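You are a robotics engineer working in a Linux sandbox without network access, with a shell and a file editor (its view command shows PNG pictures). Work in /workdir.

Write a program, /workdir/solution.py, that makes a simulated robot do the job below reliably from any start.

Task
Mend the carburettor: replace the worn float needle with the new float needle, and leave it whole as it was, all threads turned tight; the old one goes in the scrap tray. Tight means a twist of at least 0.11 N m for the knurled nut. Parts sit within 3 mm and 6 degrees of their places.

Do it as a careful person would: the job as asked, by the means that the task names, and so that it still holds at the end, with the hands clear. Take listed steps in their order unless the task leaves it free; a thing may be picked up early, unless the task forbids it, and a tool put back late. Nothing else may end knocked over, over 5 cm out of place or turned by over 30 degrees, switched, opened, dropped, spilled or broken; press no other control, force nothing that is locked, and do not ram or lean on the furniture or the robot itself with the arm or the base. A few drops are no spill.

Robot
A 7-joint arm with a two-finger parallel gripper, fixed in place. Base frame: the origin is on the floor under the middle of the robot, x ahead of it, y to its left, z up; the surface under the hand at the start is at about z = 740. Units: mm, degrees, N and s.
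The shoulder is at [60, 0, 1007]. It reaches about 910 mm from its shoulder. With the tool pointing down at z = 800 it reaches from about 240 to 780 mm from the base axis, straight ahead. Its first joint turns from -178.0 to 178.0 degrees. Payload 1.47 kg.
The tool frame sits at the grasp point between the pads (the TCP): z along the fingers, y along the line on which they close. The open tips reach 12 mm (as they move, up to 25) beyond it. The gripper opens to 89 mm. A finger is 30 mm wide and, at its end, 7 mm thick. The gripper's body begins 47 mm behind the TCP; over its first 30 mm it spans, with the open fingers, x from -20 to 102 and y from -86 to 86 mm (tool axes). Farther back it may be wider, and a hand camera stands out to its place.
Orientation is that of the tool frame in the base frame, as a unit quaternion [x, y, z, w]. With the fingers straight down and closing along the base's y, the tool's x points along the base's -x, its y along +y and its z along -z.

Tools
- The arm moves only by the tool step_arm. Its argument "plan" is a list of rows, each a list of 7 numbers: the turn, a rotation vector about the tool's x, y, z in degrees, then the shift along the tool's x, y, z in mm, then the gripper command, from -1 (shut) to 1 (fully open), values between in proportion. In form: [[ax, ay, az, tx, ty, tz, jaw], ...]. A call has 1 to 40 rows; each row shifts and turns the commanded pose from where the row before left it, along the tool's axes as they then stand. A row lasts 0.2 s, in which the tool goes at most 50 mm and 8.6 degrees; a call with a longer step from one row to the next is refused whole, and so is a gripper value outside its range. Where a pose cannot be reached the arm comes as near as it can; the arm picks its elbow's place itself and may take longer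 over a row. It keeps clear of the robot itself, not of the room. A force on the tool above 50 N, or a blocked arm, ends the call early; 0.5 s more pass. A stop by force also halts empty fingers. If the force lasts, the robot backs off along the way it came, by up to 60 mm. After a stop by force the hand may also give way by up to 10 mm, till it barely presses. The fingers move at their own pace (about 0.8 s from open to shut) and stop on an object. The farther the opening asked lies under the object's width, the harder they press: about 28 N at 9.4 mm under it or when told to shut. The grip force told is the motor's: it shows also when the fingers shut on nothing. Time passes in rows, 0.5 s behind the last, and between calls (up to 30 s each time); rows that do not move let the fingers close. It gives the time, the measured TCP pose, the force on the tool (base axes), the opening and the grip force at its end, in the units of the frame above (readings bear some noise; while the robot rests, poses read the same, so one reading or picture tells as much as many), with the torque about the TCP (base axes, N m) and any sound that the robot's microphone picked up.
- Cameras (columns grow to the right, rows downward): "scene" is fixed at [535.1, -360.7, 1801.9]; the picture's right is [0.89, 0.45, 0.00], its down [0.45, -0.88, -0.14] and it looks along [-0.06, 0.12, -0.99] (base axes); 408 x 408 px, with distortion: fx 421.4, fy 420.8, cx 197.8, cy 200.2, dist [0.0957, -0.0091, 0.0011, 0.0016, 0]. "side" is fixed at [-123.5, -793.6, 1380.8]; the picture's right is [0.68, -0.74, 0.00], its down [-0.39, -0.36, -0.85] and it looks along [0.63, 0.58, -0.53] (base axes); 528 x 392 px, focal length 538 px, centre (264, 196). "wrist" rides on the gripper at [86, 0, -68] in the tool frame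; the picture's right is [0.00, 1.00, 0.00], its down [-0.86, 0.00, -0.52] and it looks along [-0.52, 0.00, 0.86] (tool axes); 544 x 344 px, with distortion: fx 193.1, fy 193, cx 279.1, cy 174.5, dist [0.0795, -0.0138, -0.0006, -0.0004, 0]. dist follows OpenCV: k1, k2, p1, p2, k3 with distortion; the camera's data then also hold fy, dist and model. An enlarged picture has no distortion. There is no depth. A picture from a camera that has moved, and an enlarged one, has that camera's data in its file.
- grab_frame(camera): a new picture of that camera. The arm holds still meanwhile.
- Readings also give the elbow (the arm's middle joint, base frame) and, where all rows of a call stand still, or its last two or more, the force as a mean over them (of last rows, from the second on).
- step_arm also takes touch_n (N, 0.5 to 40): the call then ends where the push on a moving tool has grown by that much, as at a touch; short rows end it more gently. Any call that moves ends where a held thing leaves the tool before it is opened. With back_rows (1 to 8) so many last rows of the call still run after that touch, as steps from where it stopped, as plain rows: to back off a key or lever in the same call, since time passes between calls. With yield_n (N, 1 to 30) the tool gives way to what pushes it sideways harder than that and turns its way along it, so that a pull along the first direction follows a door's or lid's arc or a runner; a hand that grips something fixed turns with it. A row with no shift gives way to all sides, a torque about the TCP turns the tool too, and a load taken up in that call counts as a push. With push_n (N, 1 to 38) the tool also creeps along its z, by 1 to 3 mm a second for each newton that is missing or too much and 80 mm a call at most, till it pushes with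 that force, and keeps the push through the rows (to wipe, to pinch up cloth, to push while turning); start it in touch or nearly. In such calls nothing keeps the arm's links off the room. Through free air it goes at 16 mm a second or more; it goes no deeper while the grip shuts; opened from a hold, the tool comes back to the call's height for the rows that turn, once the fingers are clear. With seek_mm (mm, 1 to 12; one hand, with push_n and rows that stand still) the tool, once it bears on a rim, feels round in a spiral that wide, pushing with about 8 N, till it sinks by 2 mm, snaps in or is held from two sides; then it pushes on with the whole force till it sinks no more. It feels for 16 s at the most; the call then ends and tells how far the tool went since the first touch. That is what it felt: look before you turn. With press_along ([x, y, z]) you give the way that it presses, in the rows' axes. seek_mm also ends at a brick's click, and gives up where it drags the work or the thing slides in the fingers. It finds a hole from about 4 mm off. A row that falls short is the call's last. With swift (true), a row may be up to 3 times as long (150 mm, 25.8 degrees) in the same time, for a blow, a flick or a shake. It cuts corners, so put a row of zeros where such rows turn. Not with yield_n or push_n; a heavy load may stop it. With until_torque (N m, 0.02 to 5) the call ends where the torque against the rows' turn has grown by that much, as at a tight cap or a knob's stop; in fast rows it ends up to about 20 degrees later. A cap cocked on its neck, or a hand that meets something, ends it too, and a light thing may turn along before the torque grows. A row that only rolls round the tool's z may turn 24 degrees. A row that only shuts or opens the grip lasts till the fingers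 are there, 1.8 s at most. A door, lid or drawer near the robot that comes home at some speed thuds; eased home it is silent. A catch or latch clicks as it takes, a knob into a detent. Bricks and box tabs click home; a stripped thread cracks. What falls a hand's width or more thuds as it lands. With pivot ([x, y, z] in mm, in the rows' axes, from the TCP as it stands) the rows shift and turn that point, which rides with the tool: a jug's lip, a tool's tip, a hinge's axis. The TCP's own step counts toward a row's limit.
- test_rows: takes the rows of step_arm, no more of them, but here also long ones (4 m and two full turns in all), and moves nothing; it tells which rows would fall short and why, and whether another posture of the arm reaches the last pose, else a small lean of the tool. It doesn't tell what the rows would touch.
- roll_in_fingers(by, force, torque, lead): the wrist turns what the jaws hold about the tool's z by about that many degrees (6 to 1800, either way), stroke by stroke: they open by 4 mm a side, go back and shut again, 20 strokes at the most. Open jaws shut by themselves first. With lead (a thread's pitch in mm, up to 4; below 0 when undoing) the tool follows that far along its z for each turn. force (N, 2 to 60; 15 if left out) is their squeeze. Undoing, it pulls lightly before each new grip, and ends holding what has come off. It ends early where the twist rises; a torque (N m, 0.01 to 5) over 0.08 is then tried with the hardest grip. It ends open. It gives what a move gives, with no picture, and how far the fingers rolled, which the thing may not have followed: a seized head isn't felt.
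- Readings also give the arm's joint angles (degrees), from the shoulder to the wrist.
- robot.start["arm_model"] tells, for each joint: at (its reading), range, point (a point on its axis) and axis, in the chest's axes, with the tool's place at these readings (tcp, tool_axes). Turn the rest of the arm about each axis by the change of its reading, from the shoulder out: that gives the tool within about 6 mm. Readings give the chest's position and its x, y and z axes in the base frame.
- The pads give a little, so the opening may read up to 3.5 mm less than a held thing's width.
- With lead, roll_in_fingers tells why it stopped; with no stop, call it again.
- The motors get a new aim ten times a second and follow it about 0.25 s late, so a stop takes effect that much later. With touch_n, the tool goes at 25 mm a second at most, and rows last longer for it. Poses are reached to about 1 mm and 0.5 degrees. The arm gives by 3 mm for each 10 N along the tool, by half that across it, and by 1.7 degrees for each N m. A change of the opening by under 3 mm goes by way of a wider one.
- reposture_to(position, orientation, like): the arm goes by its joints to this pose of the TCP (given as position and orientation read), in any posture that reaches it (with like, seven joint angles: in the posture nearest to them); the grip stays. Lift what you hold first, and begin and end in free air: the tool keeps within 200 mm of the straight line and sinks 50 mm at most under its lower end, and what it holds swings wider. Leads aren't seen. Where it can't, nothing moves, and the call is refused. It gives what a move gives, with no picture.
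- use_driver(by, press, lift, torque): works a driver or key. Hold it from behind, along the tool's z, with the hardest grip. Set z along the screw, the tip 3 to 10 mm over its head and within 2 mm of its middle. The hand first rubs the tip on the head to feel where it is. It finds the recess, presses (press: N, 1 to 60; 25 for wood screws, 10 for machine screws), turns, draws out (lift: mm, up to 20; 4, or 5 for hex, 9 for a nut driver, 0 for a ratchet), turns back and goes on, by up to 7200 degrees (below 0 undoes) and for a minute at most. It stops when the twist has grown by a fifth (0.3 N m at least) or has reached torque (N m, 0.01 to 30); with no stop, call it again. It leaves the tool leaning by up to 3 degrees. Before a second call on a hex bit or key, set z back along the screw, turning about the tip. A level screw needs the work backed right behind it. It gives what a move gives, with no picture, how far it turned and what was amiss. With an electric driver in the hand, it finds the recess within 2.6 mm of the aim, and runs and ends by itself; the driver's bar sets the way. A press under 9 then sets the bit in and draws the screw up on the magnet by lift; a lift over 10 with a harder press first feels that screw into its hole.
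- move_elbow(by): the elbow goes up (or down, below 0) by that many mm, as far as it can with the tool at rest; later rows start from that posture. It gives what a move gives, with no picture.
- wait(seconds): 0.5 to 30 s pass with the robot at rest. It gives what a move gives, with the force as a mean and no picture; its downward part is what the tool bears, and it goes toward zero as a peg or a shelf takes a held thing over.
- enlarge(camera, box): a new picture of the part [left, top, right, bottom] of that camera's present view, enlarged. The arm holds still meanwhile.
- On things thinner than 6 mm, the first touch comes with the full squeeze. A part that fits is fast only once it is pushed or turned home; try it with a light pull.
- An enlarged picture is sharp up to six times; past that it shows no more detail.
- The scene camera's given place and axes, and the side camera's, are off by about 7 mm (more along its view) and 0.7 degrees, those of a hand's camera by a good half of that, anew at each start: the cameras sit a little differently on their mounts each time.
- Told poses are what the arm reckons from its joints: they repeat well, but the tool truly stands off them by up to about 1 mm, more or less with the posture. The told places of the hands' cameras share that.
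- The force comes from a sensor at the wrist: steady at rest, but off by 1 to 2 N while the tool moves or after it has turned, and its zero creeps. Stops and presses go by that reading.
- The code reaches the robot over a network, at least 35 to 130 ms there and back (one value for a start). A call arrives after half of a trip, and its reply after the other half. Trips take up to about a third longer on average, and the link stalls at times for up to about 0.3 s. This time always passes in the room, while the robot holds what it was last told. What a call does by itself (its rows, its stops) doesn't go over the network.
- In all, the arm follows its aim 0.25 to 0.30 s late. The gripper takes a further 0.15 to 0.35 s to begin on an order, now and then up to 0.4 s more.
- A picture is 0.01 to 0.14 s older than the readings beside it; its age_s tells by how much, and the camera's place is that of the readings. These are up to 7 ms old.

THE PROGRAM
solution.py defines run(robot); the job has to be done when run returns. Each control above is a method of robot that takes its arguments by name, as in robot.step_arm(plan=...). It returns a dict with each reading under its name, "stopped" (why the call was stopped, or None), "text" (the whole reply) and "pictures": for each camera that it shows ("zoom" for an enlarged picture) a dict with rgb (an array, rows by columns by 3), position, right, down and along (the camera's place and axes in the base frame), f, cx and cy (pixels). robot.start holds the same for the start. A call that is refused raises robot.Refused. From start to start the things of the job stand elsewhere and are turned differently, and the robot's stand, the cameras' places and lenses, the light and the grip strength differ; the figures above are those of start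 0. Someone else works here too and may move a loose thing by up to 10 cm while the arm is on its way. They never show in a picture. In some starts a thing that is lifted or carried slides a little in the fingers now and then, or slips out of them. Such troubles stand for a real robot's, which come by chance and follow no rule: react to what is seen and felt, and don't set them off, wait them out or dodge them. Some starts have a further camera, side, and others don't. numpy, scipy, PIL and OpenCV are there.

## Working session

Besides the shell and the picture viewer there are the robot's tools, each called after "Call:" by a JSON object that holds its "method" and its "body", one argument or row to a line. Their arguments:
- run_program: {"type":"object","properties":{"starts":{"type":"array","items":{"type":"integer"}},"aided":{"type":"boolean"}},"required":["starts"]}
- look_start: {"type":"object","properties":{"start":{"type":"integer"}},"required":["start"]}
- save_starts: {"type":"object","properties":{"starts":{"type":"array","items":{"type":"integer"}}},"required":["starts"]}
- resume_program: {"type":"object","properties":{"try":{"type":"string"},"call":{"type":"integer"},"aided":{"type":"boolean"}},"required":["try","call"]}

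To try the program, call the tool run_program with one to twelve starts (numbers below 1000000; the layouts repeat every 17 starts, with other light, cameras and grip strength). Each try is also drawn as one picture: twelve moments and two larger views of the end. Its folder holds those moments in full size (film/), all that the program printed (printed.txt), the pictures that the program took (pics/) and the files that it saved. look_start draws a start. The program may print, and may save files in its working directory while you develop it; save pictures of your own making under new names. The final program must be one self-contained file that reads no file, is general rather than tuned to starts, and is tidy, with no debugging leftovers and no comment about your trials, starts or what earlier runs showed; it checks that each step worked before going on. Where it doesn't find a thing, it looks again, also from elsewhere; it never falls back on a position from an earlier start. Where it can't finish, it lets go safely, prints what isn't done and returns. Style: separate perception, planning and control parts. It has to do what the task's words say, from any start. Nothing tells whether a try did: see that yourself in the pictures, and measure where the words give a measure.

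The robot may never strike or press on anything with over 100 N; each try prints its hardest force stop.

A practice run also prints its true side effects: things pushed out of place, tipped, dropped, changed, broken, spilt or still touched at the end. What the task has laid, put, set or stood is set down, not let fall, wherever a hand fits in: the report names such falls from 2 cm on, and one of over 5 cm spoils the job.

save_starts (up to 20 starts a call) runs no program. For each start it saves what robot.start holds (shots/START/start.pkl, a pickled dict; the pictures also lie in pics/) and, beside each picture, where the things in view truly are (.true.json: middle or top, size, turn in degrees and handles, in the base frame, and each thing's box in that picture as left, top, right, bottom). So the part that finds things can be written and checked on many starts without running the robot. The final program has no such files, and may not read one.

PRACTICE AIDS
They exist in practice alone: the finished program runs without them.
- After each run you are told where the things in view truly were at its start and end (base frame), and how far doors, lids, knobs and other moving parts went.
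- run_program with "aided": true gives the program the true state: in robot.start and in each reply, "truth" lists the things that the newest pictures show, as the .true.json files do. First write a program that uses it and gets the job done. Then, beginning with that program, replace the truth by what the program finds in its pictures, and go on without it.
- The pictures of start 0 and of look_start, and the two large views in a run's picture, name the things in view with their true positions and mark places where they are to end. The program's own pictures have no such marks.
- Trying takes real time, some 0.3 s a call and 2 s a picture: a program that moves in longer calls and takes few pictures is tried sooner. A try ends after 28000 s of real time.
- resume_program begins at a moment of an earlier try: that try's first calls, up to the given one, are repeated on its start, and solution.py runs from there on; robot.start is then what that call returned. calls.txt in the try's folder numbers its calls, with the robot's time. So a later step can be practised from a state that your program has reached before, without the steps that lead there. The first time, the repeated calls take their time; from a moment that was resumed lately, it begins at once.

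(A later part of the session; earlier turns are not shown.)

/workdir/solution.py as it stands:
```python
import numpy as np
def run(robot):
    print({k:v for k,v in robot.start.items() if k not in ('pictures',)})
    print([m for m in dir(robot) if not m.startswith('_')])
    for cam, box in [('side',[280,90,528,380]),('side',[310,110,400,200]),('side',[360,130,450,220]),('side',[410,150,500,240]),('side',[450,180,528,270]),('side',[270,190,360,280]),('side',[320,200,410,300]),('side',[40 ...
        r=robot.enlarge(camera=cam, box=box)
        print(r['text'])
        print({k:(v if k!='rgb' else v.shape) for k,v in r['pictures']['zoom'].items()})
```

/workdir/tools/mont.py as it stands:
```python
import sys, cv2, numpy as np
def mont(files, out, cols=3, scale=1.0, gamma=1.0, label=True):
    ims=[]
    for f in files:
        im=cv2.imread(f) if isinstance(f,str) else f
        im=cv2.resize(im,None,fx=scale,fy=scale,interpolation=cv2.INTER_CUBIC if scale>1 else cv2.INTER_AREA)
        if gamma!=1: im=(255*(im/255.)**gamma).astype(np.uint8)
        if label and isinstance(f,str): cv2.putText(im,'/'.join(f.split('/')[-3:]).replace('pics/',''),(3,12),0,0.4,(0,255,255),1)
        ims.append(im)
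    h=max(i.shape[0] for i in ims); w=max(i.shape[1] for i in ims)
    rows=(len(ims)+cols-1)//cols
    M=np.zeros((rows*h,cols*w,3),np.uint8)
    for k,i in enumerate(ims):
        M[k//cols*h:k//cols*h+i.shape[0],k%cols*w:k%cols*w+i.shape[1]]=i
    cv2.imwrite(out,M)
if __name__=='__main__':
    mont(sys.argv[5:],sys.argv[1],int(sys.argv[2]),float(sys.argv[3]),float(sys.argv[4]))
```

View /workdir/v/a.png

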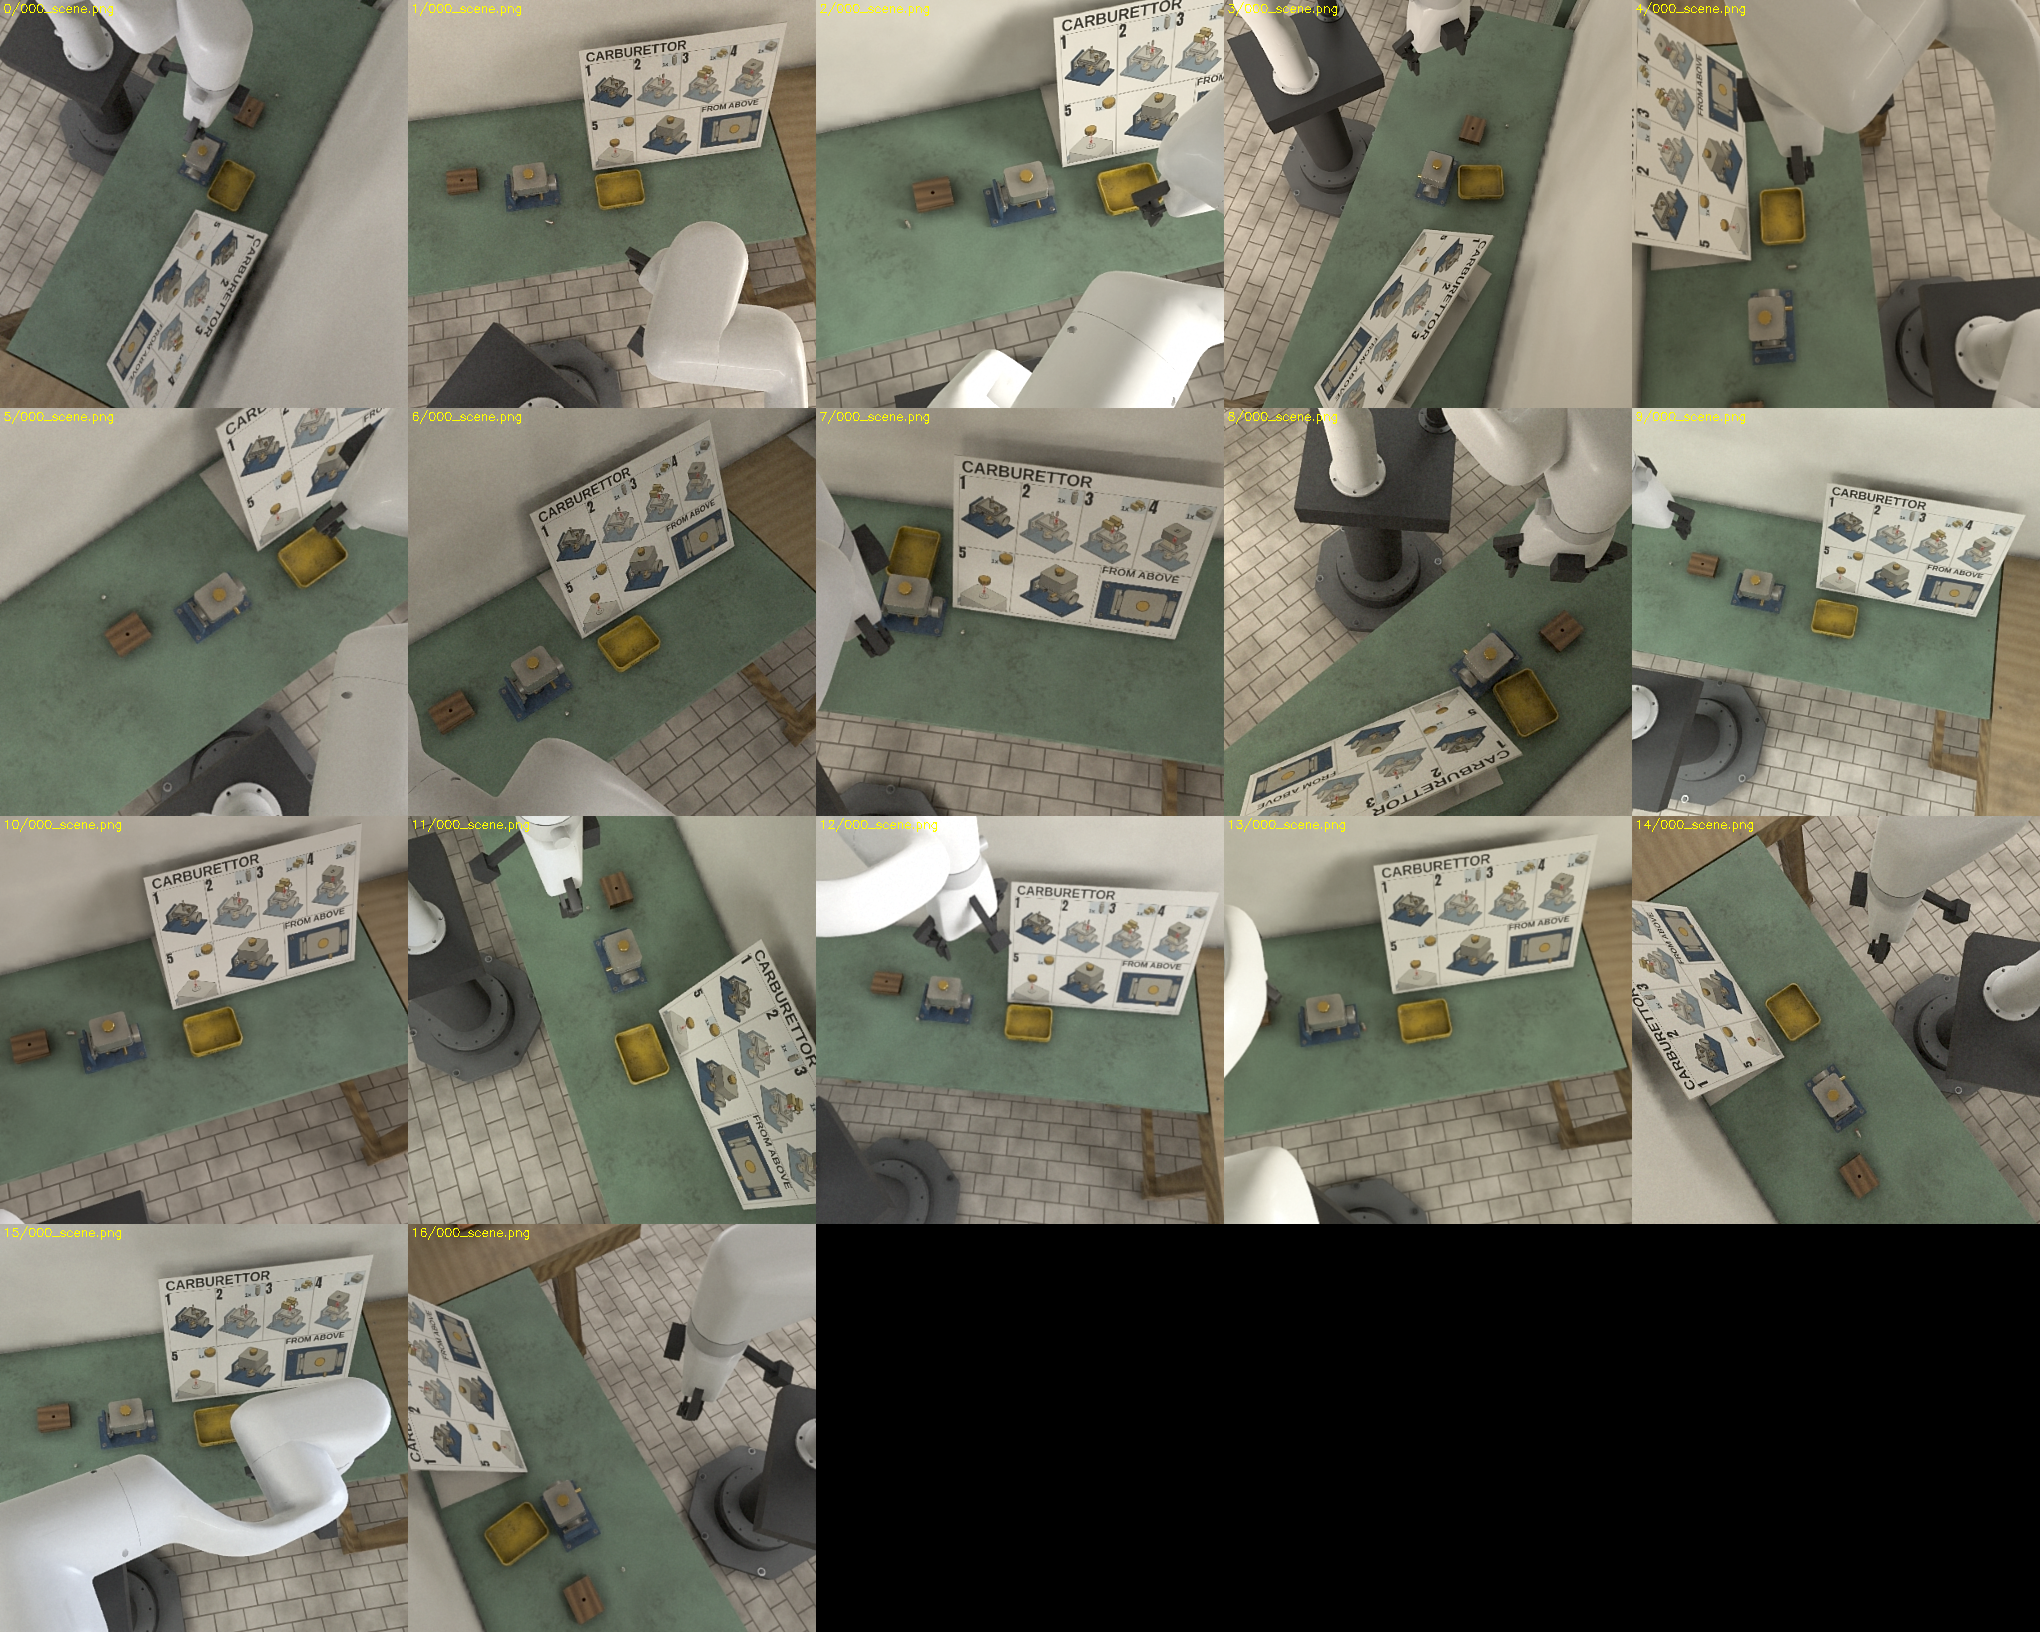

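View /workdir/v/b.png

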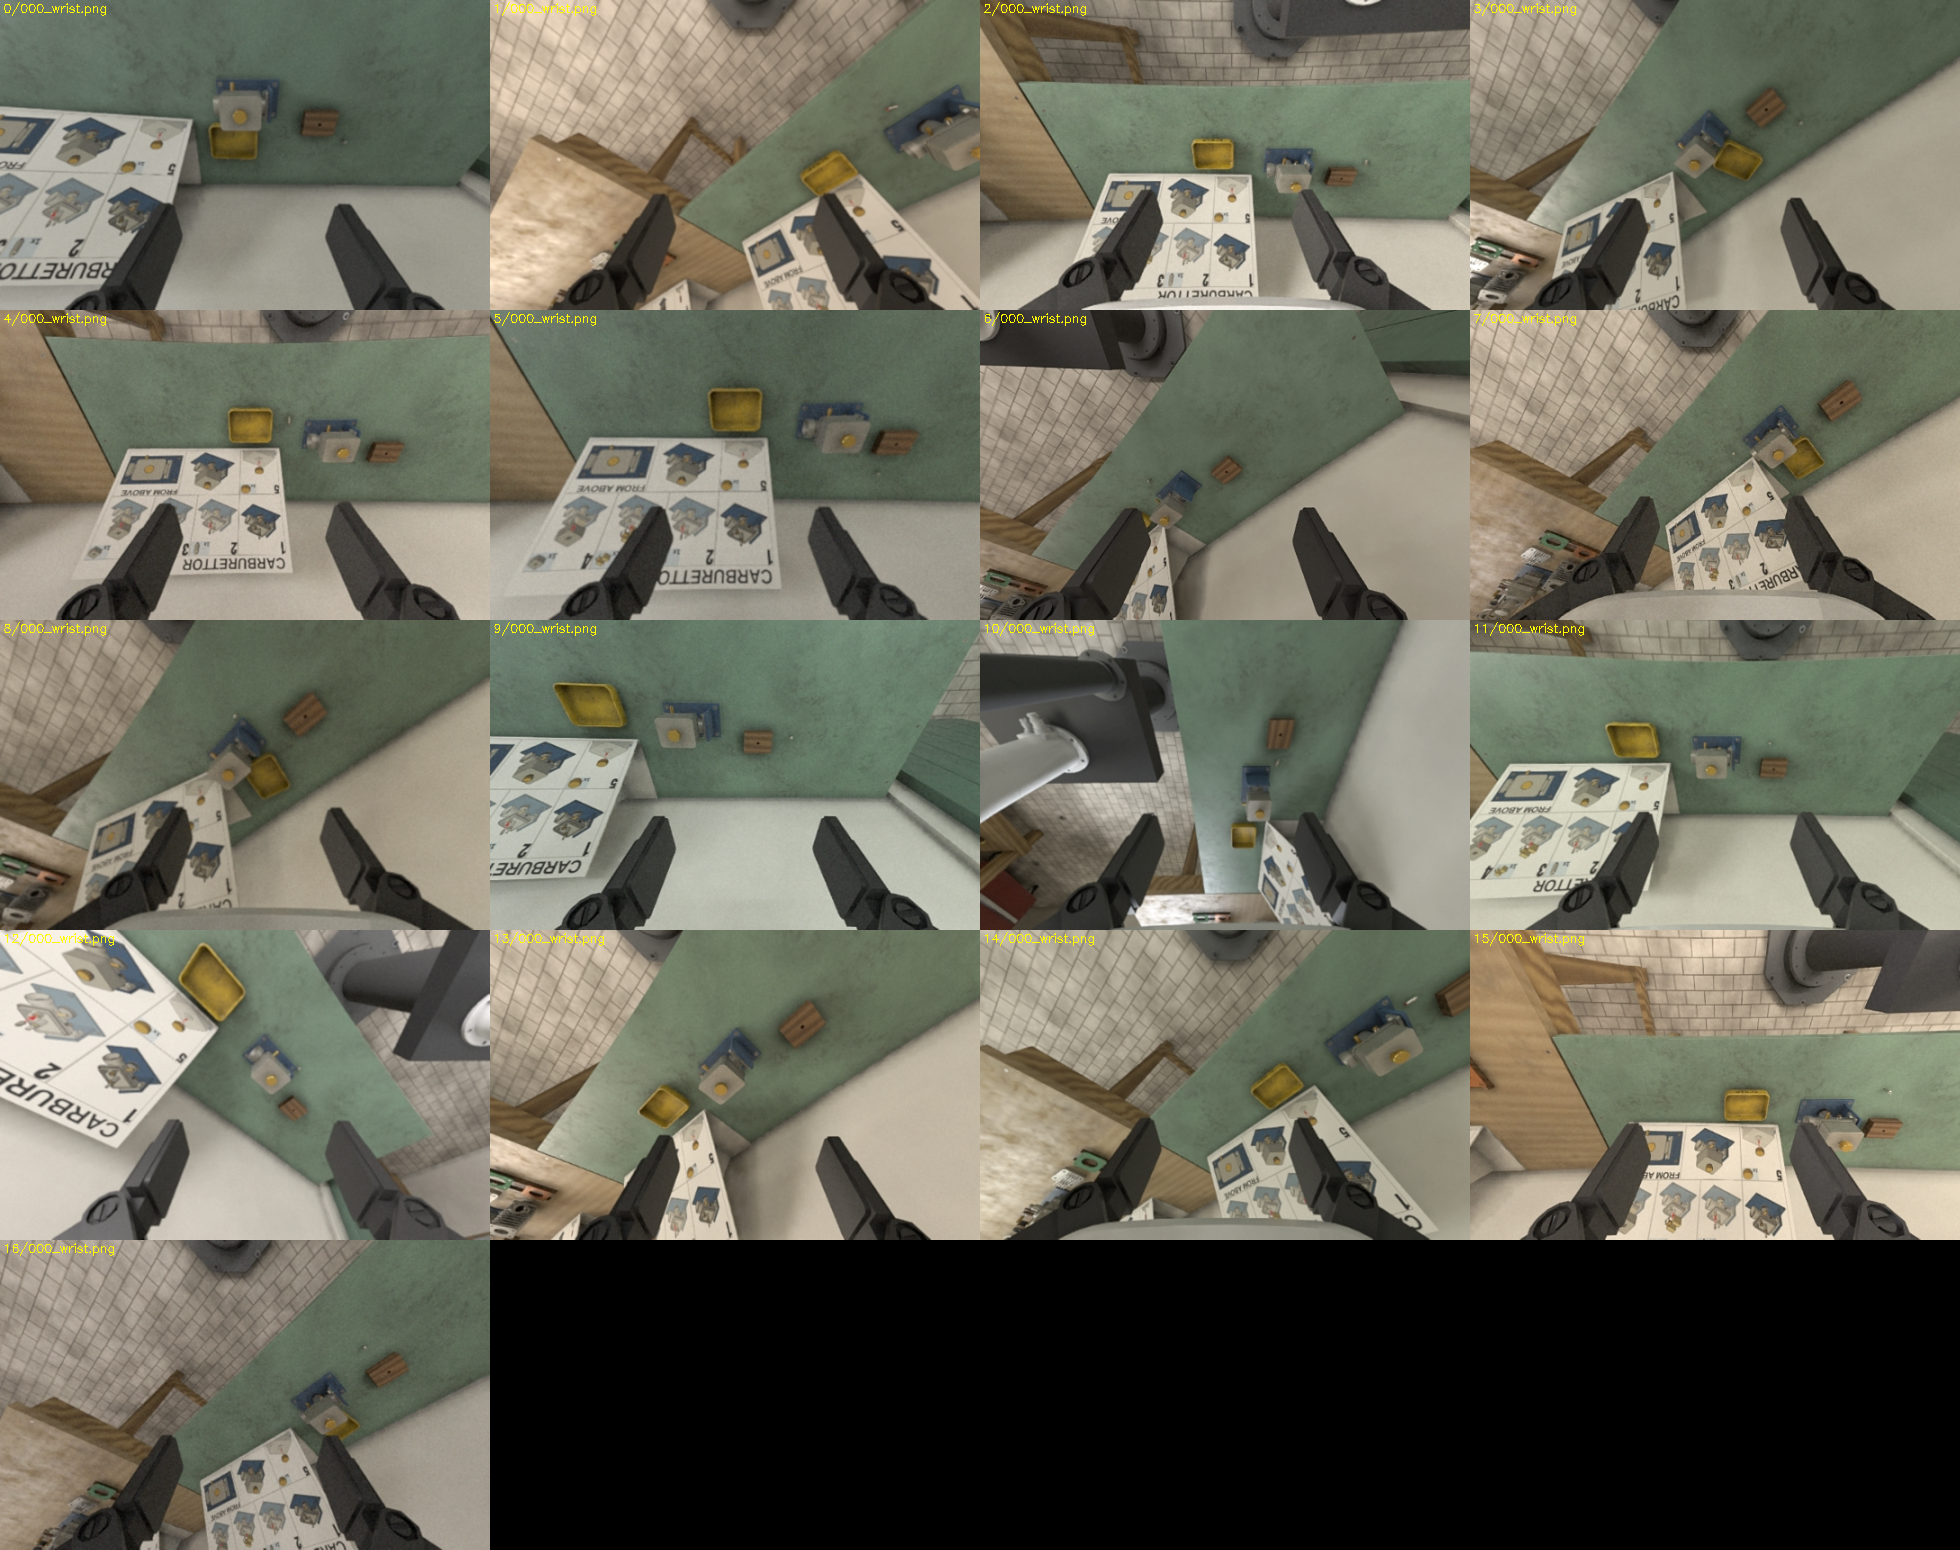

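```bash
cd /workdir; for s in 1 7 9; do for c in scene wrist side; do python3 -c "
import json;print($s,'$c',[t['name'] for t in json.load(open('shots/$s/pics/000_$c.true.json'))['things']])"; done; done
python3 - <<'EOF'
import pickle, numpy as np
from scipy.spatial.transform import Rotation as R
np.set_printoptions(precision=2,suppress=True,linewidth=200)
for s in range(17):
    d=pickle.load(open(f'shots/{s}/start.pkl','rb'))
    w=d['pictures']['wrist']; Rt=R.from_quat(d['orientation']).as_matrix()
    sc=d['pictures']['scene']
    print(s,Rt.T@(w['position']-d['position']),Rt.T@w['along'],Rt.T@w['right'],w['f'],w['cx'],w['cy'],w['rgb'].shape,'|',sc['position'],sc['along'],sc['f'],sc['rgb'].shape,d['opening'])
print({k:v for k,v in w.items() if k!='rgb'}, d.keys())
EOF
cat runs/002_start0/calls.txt | head -5
```

```text
1 scene ['new float needle', 'float chamber', 'knurled nut', 'carb scrap', 'scrap tray']
1 wrist ['new float needle', 'float chamber', 'knurled nut', 'carb scrap', 'scrap tray']
1 side ['new float needle', 'float chamber', 'knurled nut', 'carb scrap', 'scrap tray']
7 scene ['float chamber', 'knurled nut', 'carb scrap']
7 wrist ['float chamber', 'knurled nut', 'carb scrap']
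7 side ['float chamber', 'knurled nut', 'carb scrap']
9 scene ['float chamber', 'knurled nut', 'carb scrap', 'needle block']
9 wrist ['float chamber', 'knurled nut', 'carb scrap', 'needle block']
9 side ['float chamber', 'knurled nut', 'carb scrap', 'needle block']
0 [ 86.5  -0.8 -67.9] [-0.52  0.    0.86] [-0.  1. -0.] 193.1 279.1 174.5 (344, 544, 3) | [ 535.1 -360.7 1801.9] [-0.06  0.12 -0.99] 421.4 (408, 408, 3) 88.8
1 [ 87.26  -0.36 -67.98] [-0.52  0.    0.86] [ 0.  1. -0.] 193.1 279.1 174.5 (344, 544, 3) | [ 261.   -19.5 1727.3] [ 0.25  0.18 -0.95] 433.3 (408, 408, 3) 88.8
2 [ 86.8   -0.39 -67.6 ] [-0.52 -0.    0.86] [-0.  1.  0.] 193.1 279.1 174.5 (344, 544, 3) | [  71.6   29.5 1731.4] [ 0.36 -0.08 -0.93] 550.6 (408, 408, 3) 88.9
3 [ 86.4   0.3 -67.7] [-0.52 -0.    0.86] [-0.  1. -0.] 193.1 279.1 174.5 (344, 544, 3) | [ 862.4  -28.6 1743.5] [-0.3   0.16 -0.94] 421.0 (408, 408, 3) 88.8
4 [ 86.9  -1.  -67.8] [-0.52 -0.    0.86] [-0.  1.  0.] 193.1 279.1 174.5 (344, 544, 3) | [ 344.4  -21.8 1706.4] [-0.02 -0.29 -0.96] 490.4 (408, 408, 3) 88.8
5 [ 86.1   -0.13 -67.7 ] [-0.52  0.    0.86] [-0.  1. -0.] 193.1 279.1 174.5 (344, 544, 3) | [ 300.9  -61.5 1773.5] [ 0.12 -0.09 -0.99] 550.6 (408, 408, 3) 88.9
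6 [ 86.6  -0.2 -67.7] [-0.52 -0.    0.86] [-0.  1. -0.] 193.1 279.1 174.5 (344, 544, 3) | [ 101.9   68.2 1785.1] [ 0.48  0.09 -0.87] 550.6 (408, 408, 3) 88.8
7 [ 85.76  -0.67 -67.67] [-0.52  0.    0.86] [ 0.  1. -0.] 193.1 279.1 174.5 (344, 544, 3) | [ 373.7 -145.4 1678.1] [ 0.23  0.31 -0.92] 530.5 (408, 408, 3) 88.8
8 [ 86.4   0.4 -67.7] [-0.52 -0.    0.86] [-0.  1.  0.] 193.1 279.1 174.5 (344, 544, 3) | [ 716.   173.  1726.5] [-0.33 -0.02 -0.94] 504.4 (408, 408, 3) 88.8
9 [ 87.4   0.2 -67.6] [-0.52  0.    0.86] [0. 1. 0.] 193.1 279.1 174.5 (344, 544, 3) | [  82.2 -466.3 1807.1] [ 0.28  0.05 -0.96] 427.8 (408, 408, 3) 88.8
10 [ 86.1    0.63 -67.8 ] [-0.52  0.    0.86] [ 0.  1. -0.] 193.1 279.1 174.5 (344, 544, 3) | [ 246.3  105.8 1758.1] [ 0.1   0.36 -0.93] 515.3 (408, 408, 3) 88.9
11 [ 85.9   -0.63 -67.7 ] [-0.52  0.    0.86] [-0.  1. -0.] 193.1 279.1 174.5 (344, 544, 3) | [ 292.4 -572.9 1766.4] [ 0.08  0.22 -0.97] 489.9 (408, 408, 3) 88.7
12 [ 87.1   0.4 -67.5] [-0.52  0.    0.86] [-0.  1. -0.] 193.1 279.1 174.5 (344, 544, 3) | [-320.5 -318.5 1690.5] [ 0.33 -0.27 -0.9 ] 418.8 (408, 408, 3) 88.8
13 [ 86.9   0.3 -68. ] [-0.52  0.    0.86] [-0.  1. -0.] 193.1 279.1 174.5 (344, 544, 3) | [ 297.9   -5.  1725. ] [ 0.25  0.18 -0.95] 459.9 (408, 408, 3) 88.8
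14 [ 85.9    0.56 -67.7 ] [-0.52  0.    0.86] [0. 1. 0.] 193.1 279.1 174.5 (344, 544, 3) | [ 427.1  280.7 1743.1] [ 0.03 -0.16 -0.99] 440.9 (408, 408, 3) 88.8
15 [ 86.9  -0.4 -67.7] [-0.52  0.    0.86] [0. 1. 0.] 193.1 279.1 174.5 (344, 544, 3) | [  48.7 -264.4 1743.3] [ 0.32 -0.05 -0.95] 458.9 (408, 408, 3) 88.8
16 [ 86.13   0.57 -67.73] [-0.52 -0.    0.86] [-0.  1.  0.] 193.1 279.1 174.5 (344, 544, 3) | [ 429.7  434.1 1722.6] [ 0.1  -0.33 -0.94] 457.0 (408, 408, 3) 88.7
{'position': array([ 301.8,  115.5, 1169.1]), 'right': array([-0.,  1., -0.]), 'down': array([0.86, 0.  , 0.51]), 'along': array([ 0.51, -0.  , -0.86]), 'f': 193.1, 'cx': 279.1, 'cy': 174.5, 'fy': 193.0, 'dist': array([ 0.08, -0.01, -0.  , -0.  ,  0.  ]), 'model': 'radial', 'age_s': 0.023} dict_keys(['stopped', 'text', 'time_s', 'position', 'orientation', 'wrist_force', 'wrist_torque', 'opening', 'gripper_force', 'joint angles', 'elbow', 'chest position', 'chest axes', 'pictures', 'arm_model'])
1 0.1 s enlarge
2 0.1 s enlarge
3 0.2 s enlarge
4 0.3 s enlarge
5 0.4 s enlarge
```

```bash
cd /workdir; cat > tools/devlib.py <<'EOF'
import numpy as np, pickle, cv2
from scipy.spatial.transform import Rotation as Rot
np.set_printoptions(precision=2,suppress=True,linewidth=200)
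def down(yaw, tilt=0.0):
    """tool x (camera side) along heading yaw; tilt about tool y"""
    a=np.radians(yaw); x=np.array([np.cos(a),np.sin(a),0]); z=np.array([0,0,-1.]); y=np.cross(z,x)
    return np.column_stack([x,y,z])@Rot.from_euler('y',tilt,degrees=True).as_matrix()
class Arm:
    def __init__(s,robot,jaw=1.0):
        s.r=robot; s.jaw=jaw; s.n=0; s.log=[]; s.upd(robot.start); s.cp=s.p.copy(); s.cR=s.R.copy()
    def upd(s,r):
        s.last=r
        if 'position' in r:
            s.p=np.array(r['position'],float); s.R=Rot.from_quat(r['orientation']).as_matrix(); s.op=r['opening']; s.st=r
    def show(s,tag=''):
        r=s.last
        print(tag,'t',r.get('time_s'),'p',s.p,'yaw %.2f'%np.degrees(np.arctan2(s.R[1,0],s.R[0,0])),'z',s.R[:,2]*57.3,'F',r.get('wrist_force'),'T',r.get('wrist_torque'),'op',r.get('opening'),r.get('gripper_force'),'stop',r['stopped'],'pics',list(r.get('pictures',{})))
        extra=[l for l in r['text'].split('\n') if not l.startswith(('time_s','position','orientation','wrist_','opening','gripper_f','joint','elbow','chest'))]
        if extra: print('    ',extra)
    def rows(s,p,R,step=40,ang=8,jaw=None):
        p=np.array(p,float); rv=Rot.from_matrix(s.R.T@R).as_rotvec()
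        n=max(1,int(np.ceil(max(np.linalg.norm(p-s.p)/step,np.degrees(np.linalg.norm(rv))/ang))))
        out=[]; Rc=s.R
        for i in range(n):
            out.append([*np.degrees(rv/n),*(Rc.T@(p-s.p)/n),s.jaw]); Rc=Rc@Rot.from_rotvec(rv/n).as_matrix()
        return out
    def go(s,p,R=None,step=40,ang=8,jaw=None,tag='go',**kw):
        if jaw is not None: s.jaw=jaw
        R=s.R if R is None else R
        rows=s.rows(p,R,step,ang)
        for i in range(0,len(rows),40):
            s.upd(s.r.step_arm(plan=[list(map(float,x)) for x in rows[i:i+40]],**kw))
        s.show(tag+' '+str(np.array(p))); return s.last
    def grip(s,mm=None,jaw=None):
        s.jaw=float(np.clip(mm/44.5-1,-1,1)) if jaw is None else jaw
        s.upd(s.r.step_arm(plan=[[0,0,0,0,0,0,s.jaw]])); s.show('grip %s'%mm)
    def call(s,name,**kw):
        s.upd(getattr(s.r,name)(**kw)); s.show(name); return s.last
    def keep(s,pic,tag):
        d=dict(pic); d['tp']=s.p.copy(); d['tR']=s.R.copy(); d['op']=s.op; d['tag']=tag
        pickle.dump(d,open('d%02d_%s.pkl'%(s.n,tag),'wb')); cv2.imwrite('d%02d_%s.png'%(s.n,tag),pic['rgb'][...,::-1]); s.n+=1
        return d
    def frame(s,cam='wrist',tag='f'):
        r=s.r.grab_frame(camera=cam); s.last=r
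        return s.keep(r['pictures'][cam],tag)
    def zoom(s,P,k,cam='wrist',tag='z'):
        c=s.r.start['pictures'].get(cam) or s.cams[cam]
        if cam=='wrist':
            R0=Rot.from_quat(s.r.start['orientation']).as_matrix(); T=s.R@R0.T
            pos=s.p+T@(c['position']-s.r.start['position']); A=T@np.column_stack([c['right'],c['down'],c['along']])
        else: pos=c['position']; A=np.column_stack([c['right'],c['down'],c['along']])
        q=A.T@(np.array(P)-pos); x=q[:2]/q[2]; d=c.get('dist',[0]*5); r2=x@x; x=x*(1+d[0]*r2+d[1]*r2*r2)
        u=c['f']*x[0]+c['cx']; v=c['f']*x[1]+c['cy']; h,w=c['rgb'].shape[:2]
        bw,bh=w/k,h/k; u=np.clip(u,bw/2,w-bw/2); v=np.clip(v,bh/2,h-bh/2)
        r=s.r.enlarge(camera=cam,box=[int(round(x)) for x in (u-bw/2,v-bh/2,u+bw/2,v+bh/2)]); s.last=r
        return s.keep(r['pictures']['zoom'],tag)
    def truth(s):
        for t in s.last.get('truth',[]):
            if t['name'] not in('carburettor leaflet','carb scrap'): print('   TRUE',{k:v for k,v in t.items() if k!='box'})
EOF
cat > tools/mk.sh <<'EOF'
#!/bin/bash
cat /workdir/tools/devlib.py - > /workdir/solution.py
EOF
chmod +x tools/mk.sh
tools/mk.sh <<'EOF'
def run(robot):
    a=Arm(robot)
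    N=np.array([455,-135,854.])
    a.go(N+[0,0,80],down(180)); a.truth()
    a.frame(); a.zoom(N,3)
    a.go(N+[0,0,30],down(180),jaw=0.0)
    a.frame(); a.zoom(N,2)
    a.grip(40)
    a.go(N+[0,0,14],down(180))
    a.frame(); a.zoom(N,3); a.zoom(N,6,'side')
    a.grip(15)
    a.frame(); a.zoom(N,3); a.zoom(N,6,'side')
    a.call('roll_in_fingers',by=-1800,force=20,lead=-1.0)
    a.frame(); a.truth(); a.zoom(N,3); a.zoom(N,6,'side')
EOF
```

```text
(no output)
```

Call:
{"method": "run_program", "body": {
  "starts": [0],
  "aided": true
}}

```text
start 0: the program ran to its end; ended at 74 s after 19 calls; force stops 0; side effects: none; picture: runs/003_start0/film.png
truly, at the start (base frame, mm): new float needle middle [550.0, 105.0, 750.0], turned -127.0 degrees; float chamber middle [455.0, -135.0, 829.0], turned -90.0 degrees; knurled nut middle [455.0, -135.0, 854.0], turned -90.0 degrees; carb scrap top [550.0, -158.0, 744.0], turned -91.0 degrees; scrap tray middle [550.0, -158.0, 752.0], turned -91.0 degrees; needle block middle [505.0, 35.0, 750.0], turned -90.0 degrees; carburettor leaflet middle [585.0, -465.0, 873.0], turned -93.0 degrees
truly, at the end (base frame, mm): new float needle middle [550.0, 105.0, 750.0], turned -127.0 degrees; float chamber middle [455.0, -135.0, 829.0], turned -90.0 degrees; knurled nut middle [455.0, -135.0, 857.0], turned -140.0 degrees; carb scrap top [550.0, -158.0, 744.0], turned -91.0 degrees; scrap tray middle [550.0, -158.0, 752.0], turned -91.0 degrees; needle block middle [505.0, 35.0, 750.0], turned -90.0 degrees; carburettor leaflet middle [585.0, -465.0, 873.0], turned -93.0 degrees
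[-0.1, 0.0, 0.2] T [0.0, -0.02, 0.0] op 88.8 0.1 stop None pics []
   TRUE {'name': 'new float needle', 'centre': [550.0, 105.0, 750.0], 'size': [7.0, 7.0, 20.0], 'yaw': -127.0, 'tilt': 0, 'foot_top_z': [740.0, 760.0]}
   TRUE {'name': 'float chamber', 'centre': [455.0, -135.0, 829.0], 'size': [70.0, 58.0, 35.0], 'yaw': -90.0, 'tilt': 0, 'foot_top_z': [812.0, 847.0]}
   TRUE {'name': 'knurled nut', 'centre': [455.0, -135.0, 854.0], 'size': [22.0, 22.0, 14.0], 'yaw': -90.0, 'tilt': 0, 'foot_top_z': [847.0, 861.0]}
   TRUE {'name': 'scrap tray', 'centre': [550.0, -158.0, 752.0], 'size': [110.0, 85.0, 25.0], 'yaw': -91.0, 'tilt': 0, 'foot_top_z': [740.0, 765.0]}
   TRUE {'name': 'needle block', 'centre': [505.0, 35.0, 750.0], 'size': [70.0, 56.0, 20.0], 'yaw': -90.0, 'tilt': 0, 'foot_top_z': [740.0, 760.0]}
go [ 455. -135.  884.] t 3.4 p [ 455.5 -135.   884. ] yaw 180.00 z [  0.23   0.   -57.3 ] F [0.1, -0.2, 0.1] T [0.03, 0.02, 0.0] op 43.9 0.1 stop None pics []
grip 40 t 5.4 p [ 455.5 -135.   884.1] yaw 180.00 z [  0.23   0.   -57.3 ] F [0.2, 0.1, -0.1] T [-0.02, 0.03, 0.01] op 40.0 0.1 stop None pics []
     ['mean force: [0.03, 0.09, -0.04]']
go [ 455. -135.  868.] t 6.3 p [ 455.6 -135.7  869. ] yaw 179.89 z [  0.23  -0.   -57.3 ] F [-1.0, -0.1, 2.3] T [0.0, 0.02, -0.02] op 40.0 0.2 stop None pics []
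grip 15 t 8.0 p [ 455.1 -135.   870.2] yaw 179.89 z [ -0.    -0.11 -57.3 ] F [-0.5, 1.0, 4.9] T [0.01, 0.03, -0.01] op 22.1 16.0 stop None pics []
     ['mean force: [-0.14, 0.79, 4.18]']
roll_in_fingers t 73.3 p [ 454.5 -134.6  873. ] yaw 129.84 z [  0.57  -0.14 -57.3 ] F [-0.2, 0.0, 0.2] T [-0.04, -0.04, -0.04] op 32.9 0.1 stop None pics []
     ['mean force: [-0.13, 0.0, -0.04]', 'fingers rolled: -1030.0', 'strokes: 6']
   TRUE {'name': 'new float needle', 'centre': [550.0, 105.0, 750.0], 'size': [7.0, 7.0, 20.0], 'yaw': -127.0, 'tilt': 0, 'foot_top_z': [740.0, 760.0]}
   TRUE {'name': 'float chamber', 'centre': [455.0, -135.0, 829.0], 'size': [70.0, 58.0, 35.0], 'yaw': -90.0, 'tilt': 0, 'foot_top_z': [812.0, 847.0]}
   TRUE {'name': 'knurled nut', 'centre': [455.0, -135.0, 857.0], 'size': [22.0, 22.0, 14.0], 'yaw': -140.0, 'tilt': 0, 'foot_top_z': [850.0, 864.0]}
   TRUE {'name': 'scrap tray', 'centre': [550.0, -158.0, 752.0], 'size': [110.0, 85.0, 25.0], 'yaw': -91.0, 'tilt': 0, 'foot_top_z': [740.0, 765.0]}
   TRUE {'name': 'needle block', 'centre': [505.0, 35.0, 750.0], 'size': [70.0, 56.0, 20.0], 'yaw': -90.0, 'tilt': 0, 'foot_top_z': [740.0, 760.0]}
```

```bash
cd /workdir; ls runs/003_start0; cat runs/003_start0/calls.txt | tr '\n' ';'; head -2 runs/003_start0/printed.txt; python3 tools/mont.py v/a.png 4 0.9 0.8 runs/003_start0/d*.png
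```

```text
calls.txt
d00_f.pkl
d00_f.png
d01_z.pkl
d01_z.png
d02_f.pkl
d02_f.png
d03_z.pkl
d03_z.png
d04_f.pkl
d04_f.png
d05_z.pkl
d05_z.png
d06_z.pkl
d06_z.png
d07_f.pkl
d07_f.png
d08_z.pkl
d08_z.png
d09_z.pkl
d09_z.png
d10_f.pkl
d10_f.png
d11_z.pkl
d11_z.png
d12_z.pkl
d12_z.png
film
film.png
pics
printed.txt
solution.py
1 1.6 s step_arm;2 1.6 s grab_frame;3 1.8 s enlarge;4 3.4 s step_arm;5 3.5 s grab_frame;6 3.6 s enlarge;7 5.4 s step_arm;8 6.3 s step_arm;9 6.4 s grab_frame;10 6.5 s enlarge;11 6.6 s enlarge;12 8.0 s step_arm;13 8.1 s grab_frame;14 8.2 s enlarge;15 8.3 s enlarge;16 73.3 s roll_in_fingers;17 73.4 s grab_frame;18 73.5 s enlarge;19 73.6 s enlarge;go [ 455. -135.  934.] t 1.6 p [ 454.2 -135.1  933.6] yaw 180.00 z [ -0.11   0.   -57.3 ] F [-0.1, 0.0, 0.2] T [0.0, -0.02, 0.0] op 88.8 0.1 stop None pics []
   TRUE {'name': 'new float needle', 'centre': [550.0, 105.0, 750.0], 'size': [7.0, 7.0, 20.0], 'yaw': -127.0, 'tilt': 0, 'foot_top_z': [740.0, 760.0]}
```

View /workdir/v/a.png

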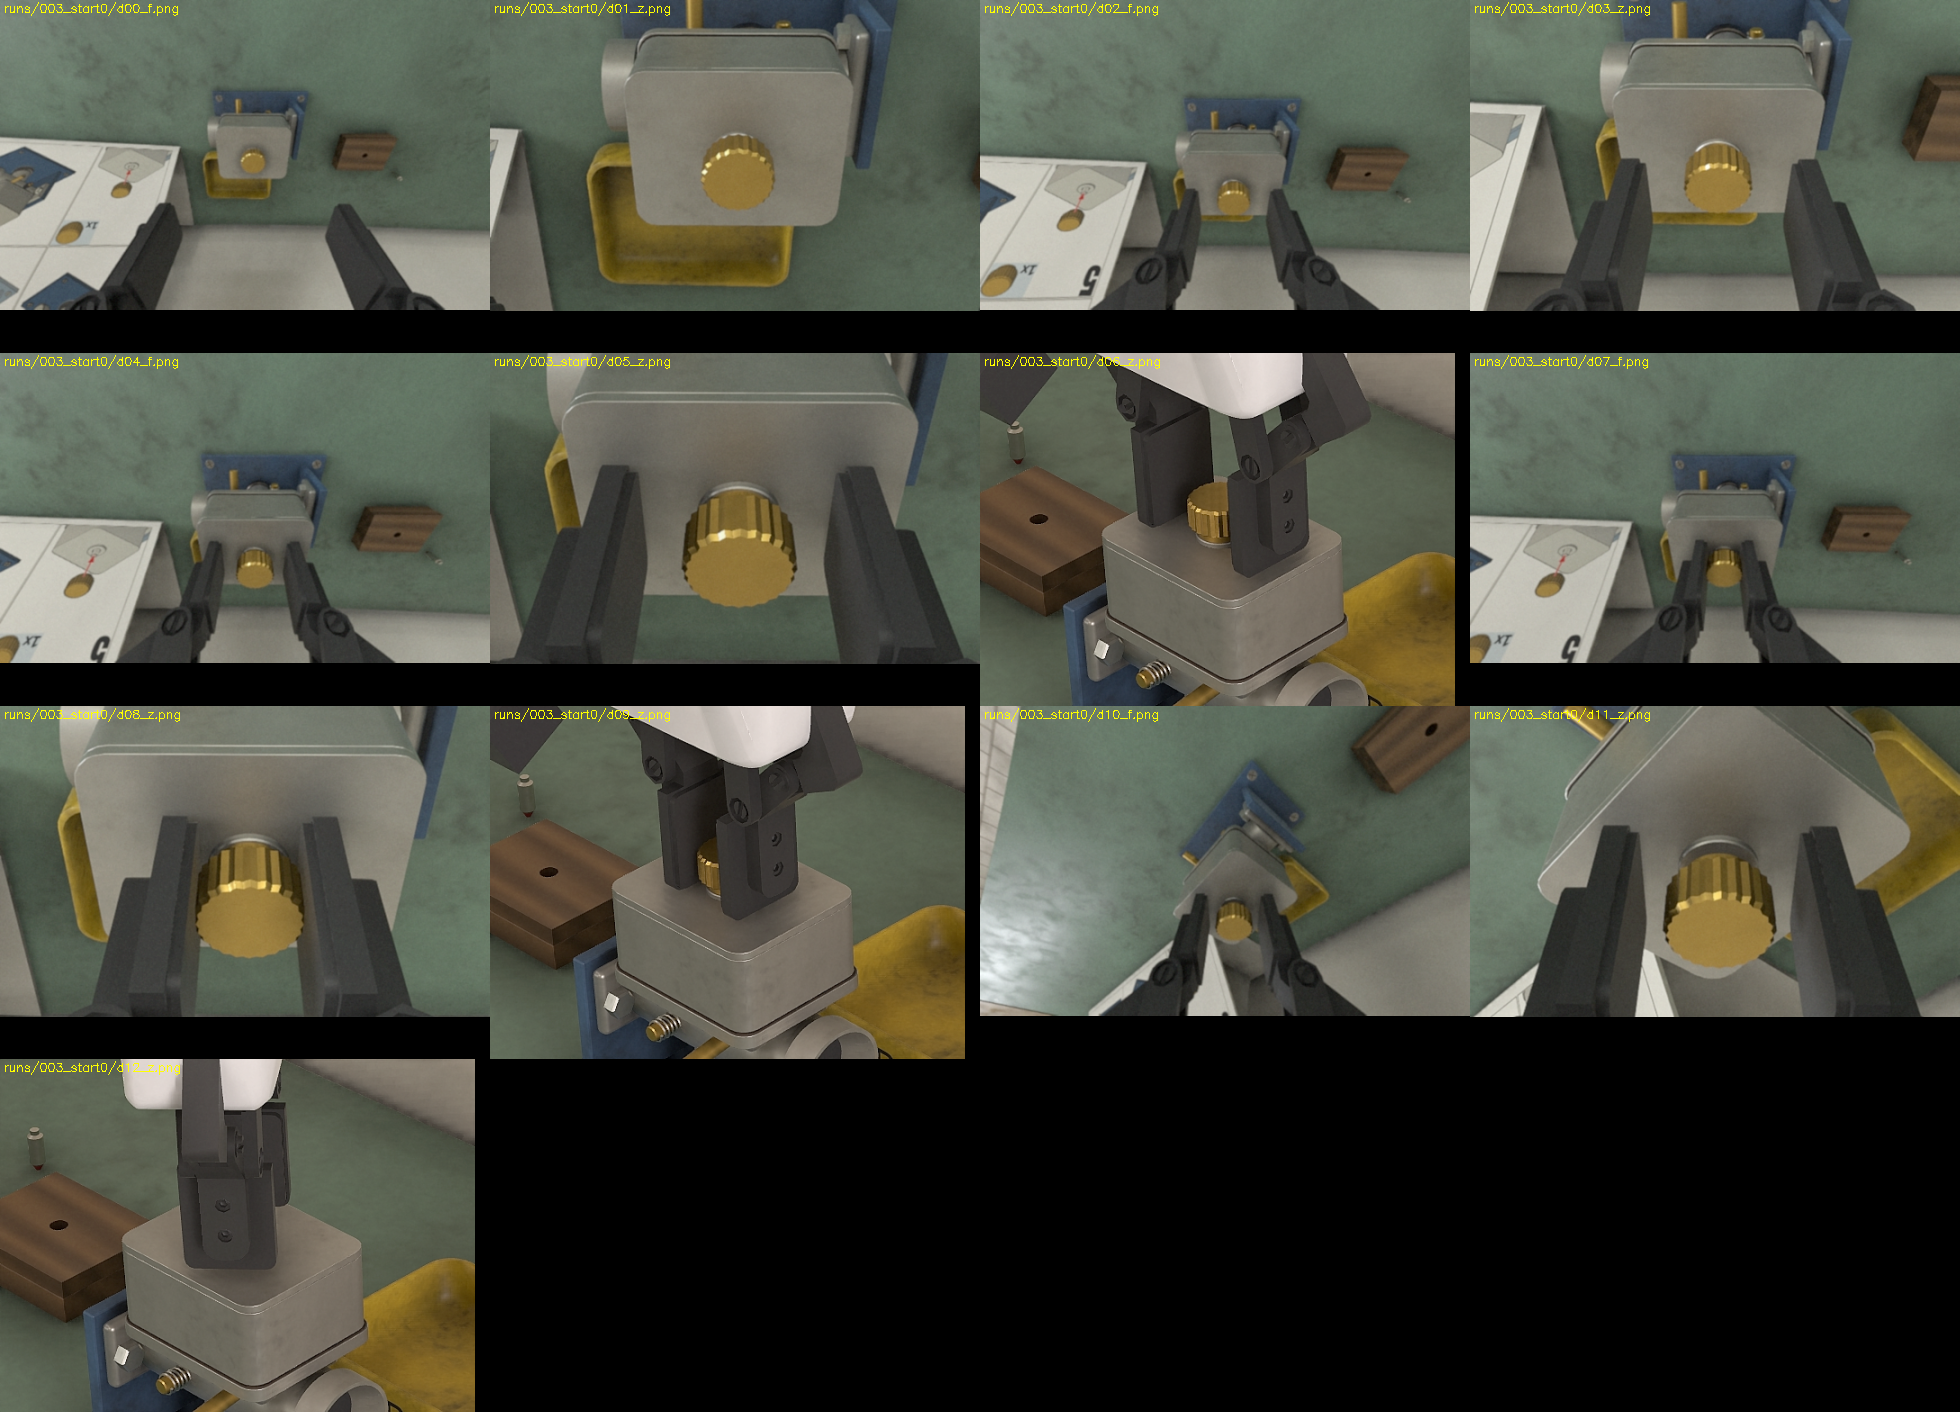

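```bash
cd /workdir; python3 - <<'EOF'
import pickle
d=pickle.load(open('shots/0/start.pkl','rb'))
s=open('tools/devlib.py').read()
s=s.replace("c=s.r.start['pictures'].get(cam) or s.cams[cam]","c=s.cam(cam)")
s=s.replace("R0=Rot.from_quat(s.r.start['orientation']).as_matrix(); T=s.R@R0.T\n            pos=s.p+T@(c['position']-s.r.start['position']);","T=s.R@c['tR'].T\n            pos=s.p+T@(c['position']-c['tp']);")
s=s.replace("    def frame(s,","""    def cam(s,cam):
        if not hasattr(s,'cams'): s.cams={}
        if cam not in s.cams:
            c=dict(s.r.grab_frame(camera=cam)['pictures'][cam]); c['tp']=s.p.copy(); c['tR']=s.R.copy(); s.cams[cam]=c
        return s.cams[cam]
    def frame(s,""")
open('tools/devlib.py','w').write(s)
EOF
tools/mk.sh <<'EOF'
def run(robot):
    a=Arm(robot,jaw=32/44.5-1)
    N=np.array([455,-135,854.])
    a.go([455,-135,876.0])
    for i in range(4):
        r=a.call('roll_in_fingers',by=-1800,force=20,lead=-1.0)
        a.zoom(N,3); a.truth()
        if a.op<25: break
    a.jaw=-0.7
    a.go(a.p+[0,0,25],step=10)
    a.zoom(N,3); a.truth(); a.zoom(N+[0,0,20],6,'side')
EOF
```

```text
(no output)
```

Call:
{"method": "resume_program", "body": {
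  "try": "003_start0",
  "call": 16,
  "aided": true
}}

```text
start 0: the program ran to its end; ended at 181 s after 10 calls; force stops 0; side effects: carb nut is still touched; picture: runs/004_start0/film.png
truly, at the start (base frame, mm): new float needle middle [550.0, 105.0, 750.0], turned -127.0 degrees; float chamber middle [455.0, -135.0, 829.0], turned -90.0 degrees; knurled nut middle [455.0, -135.0, 854.0], turned -90.0 degrees; carb scrap top [550.0, -158.0, 744.0], turned -91.0 degrees; scrap tray middle [550.0, -158.0, 752.0], turned -91.0 degrees; needle block middle [505.0, 35.0, 750.0], turned -90.0 degrees; carburettor leaflet middle [585.0, -465.0, 873.0], turned -93.0 degrees
truly, at the end (base frame, mm): new float needle middle [550.0, 105.0, 750.0], turned -127.0 degrees; float chamber middle [455.0, -135.0, 829.0], turned -90.0 degrees; knurled nut middle [455.0, -134.0, 890.0], turned 38.0 degrees; carb scrap top [550.0, -158.0, 744.0], turned -91.0 degrees; scrap tray middle [550.0, -158.0, 752.0], turned -91.0 degrees; needle block middle [505.0, 35.0, 750.0], turned -90.0 degrees; carburettor leaflet middle [585.0, -465.0, 873.0], turned -93.0 degrees
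cs []
roll_in_fingers t 148.1 p [ 454.7 -135.   878.4] yaw 130.05 z [  0.81   0.38 -57.29] F [-0.1, 0.1, 0.2] T [-0.05, -0.02, -0.04] op 32.9 0.0 stop None pics []
     ['mean force: [-0.21, 0.25, 0.16]', 'fingers rolled: -900.0', 'strokes: 6']
   TRUE {'name': 'float chamber', 'centre': [455.0, -135.0, 829.0], 'size': [70.0, 58.0, 35.0], 'yaw': -90.0, 'tilt': 0, 'foot_top_z': [812.0, 847.0]}
   TRUE {'name': 'knurled nut', 'centre': [455.0, -135.0, 859.0], 'size': [22.0, 22.0, 14.0], 'yaw': 39.0, 'tilt': 0, 'foot_top_z': [852.0, 866.0]}
   TRUE {'name': 'scrap tray', 'centre': [550.0, -158.0, 752.0], 'size': [110.0, 85.0, 25.0], 'yaw': -91.0, 'tilt': 0, 'foot_top_z': [740.0, 765.0]}
   TRUE {'name': 'needle block', 'centre': [505.0, 35.0, 750.0], 'size': [70.0, 56.0, 20.0], 'yaw': -90.0, 'tilt': 0, 'foot_top_z': [740.0, 760.0]}
roll_in_fingers t 179.5 p [ 454.4 -135.   883.5] yaw 129.84 z [  0.65   0.58 -57.29] F [0.0, 0.1, -0.4] T [-0.05, 0.0, -0.04] op 22.1 27.3 stop it has come off its thread and is still held pics []
     ['fingers rolled: -360.0', 'strokes: 3', 'stopped: it has come off its thread and is still held']
   TRUE {'name': 'float chamber', 'centre': [455.0, -135.0, 829.0], 'size': [70.0, 58.0, 35.0], 'yaw': -90.0, 'tilt': 0, 'foot_top_z': [812.0, 847.0]}
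   TRUE {'name': 'knurled nut', 'centre': [455.0, -134.0, 865.0], 'size': [22.0, 22.0, 14.0], 'yaw': 38.0, 'tilt': 2, 'foot_top_z': [857.0, 872.0]}
   TRUE {'name': 'scrap tray', 'centre': [550.0, -158.0, 752.0], 'size': [110.0, 85.0, 25.0], 'yaw': -91.0, 'tilt': 0, 'foot_top_z': [740.0, 765.0]}
   TRUE {'name': 'needle block', 'centre': [505.0, 35.0, 750.0], 'size': [70.0, 56.0, 20.0], 'yaw': -90.0, 'tilt': 0, 'foot_top_z': [740.0, 760.0]}
go [ 454.4 -135.   908.5] t 180.9 p [ 454.6 -134.8  908.9] yaw 129.84 z [  0.75   0.53 -57.29] F [0.0, 0.3, -0.4] T [-0.07, 0.0, -0.04] op 22.1 27.9 stop None pics []
   TRUE {'name': 'float chamber', 'centre': [455.0, -135.0, 829.0], 'size': [70.0, 58.0, 35.0], 'yaw': -90.0, 'tilt': 0, 'foot_top_z': [812.0, 847.0]}
   TRUE {'name': 'knurled nut', 'centre': [455.0, -134.0, 890.0], 'size': [22.0, 22.0, 14.0], 'yaw': 38.0, 'tilt': 2, 'foot_top_z': [883.0, 898.0]}
   TRUE {'name': 'scrap tray', 'centre': [550.0, -158.0, 752.0], 'size': [110.0, 85.0, 25.0], 'yaw': -91.0, 'tilt': 0, 'foot_top_z': [740.0, 765.0]}
   TRUE {'name': 'needle block', 'centre': [505.0, 35.0, 750.0], 'size': [70.0, 56.0, 20.0], 'yaw': -90.0, 'tilt': 0, 'foot_top_z': [740.0, 760.0]}
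```

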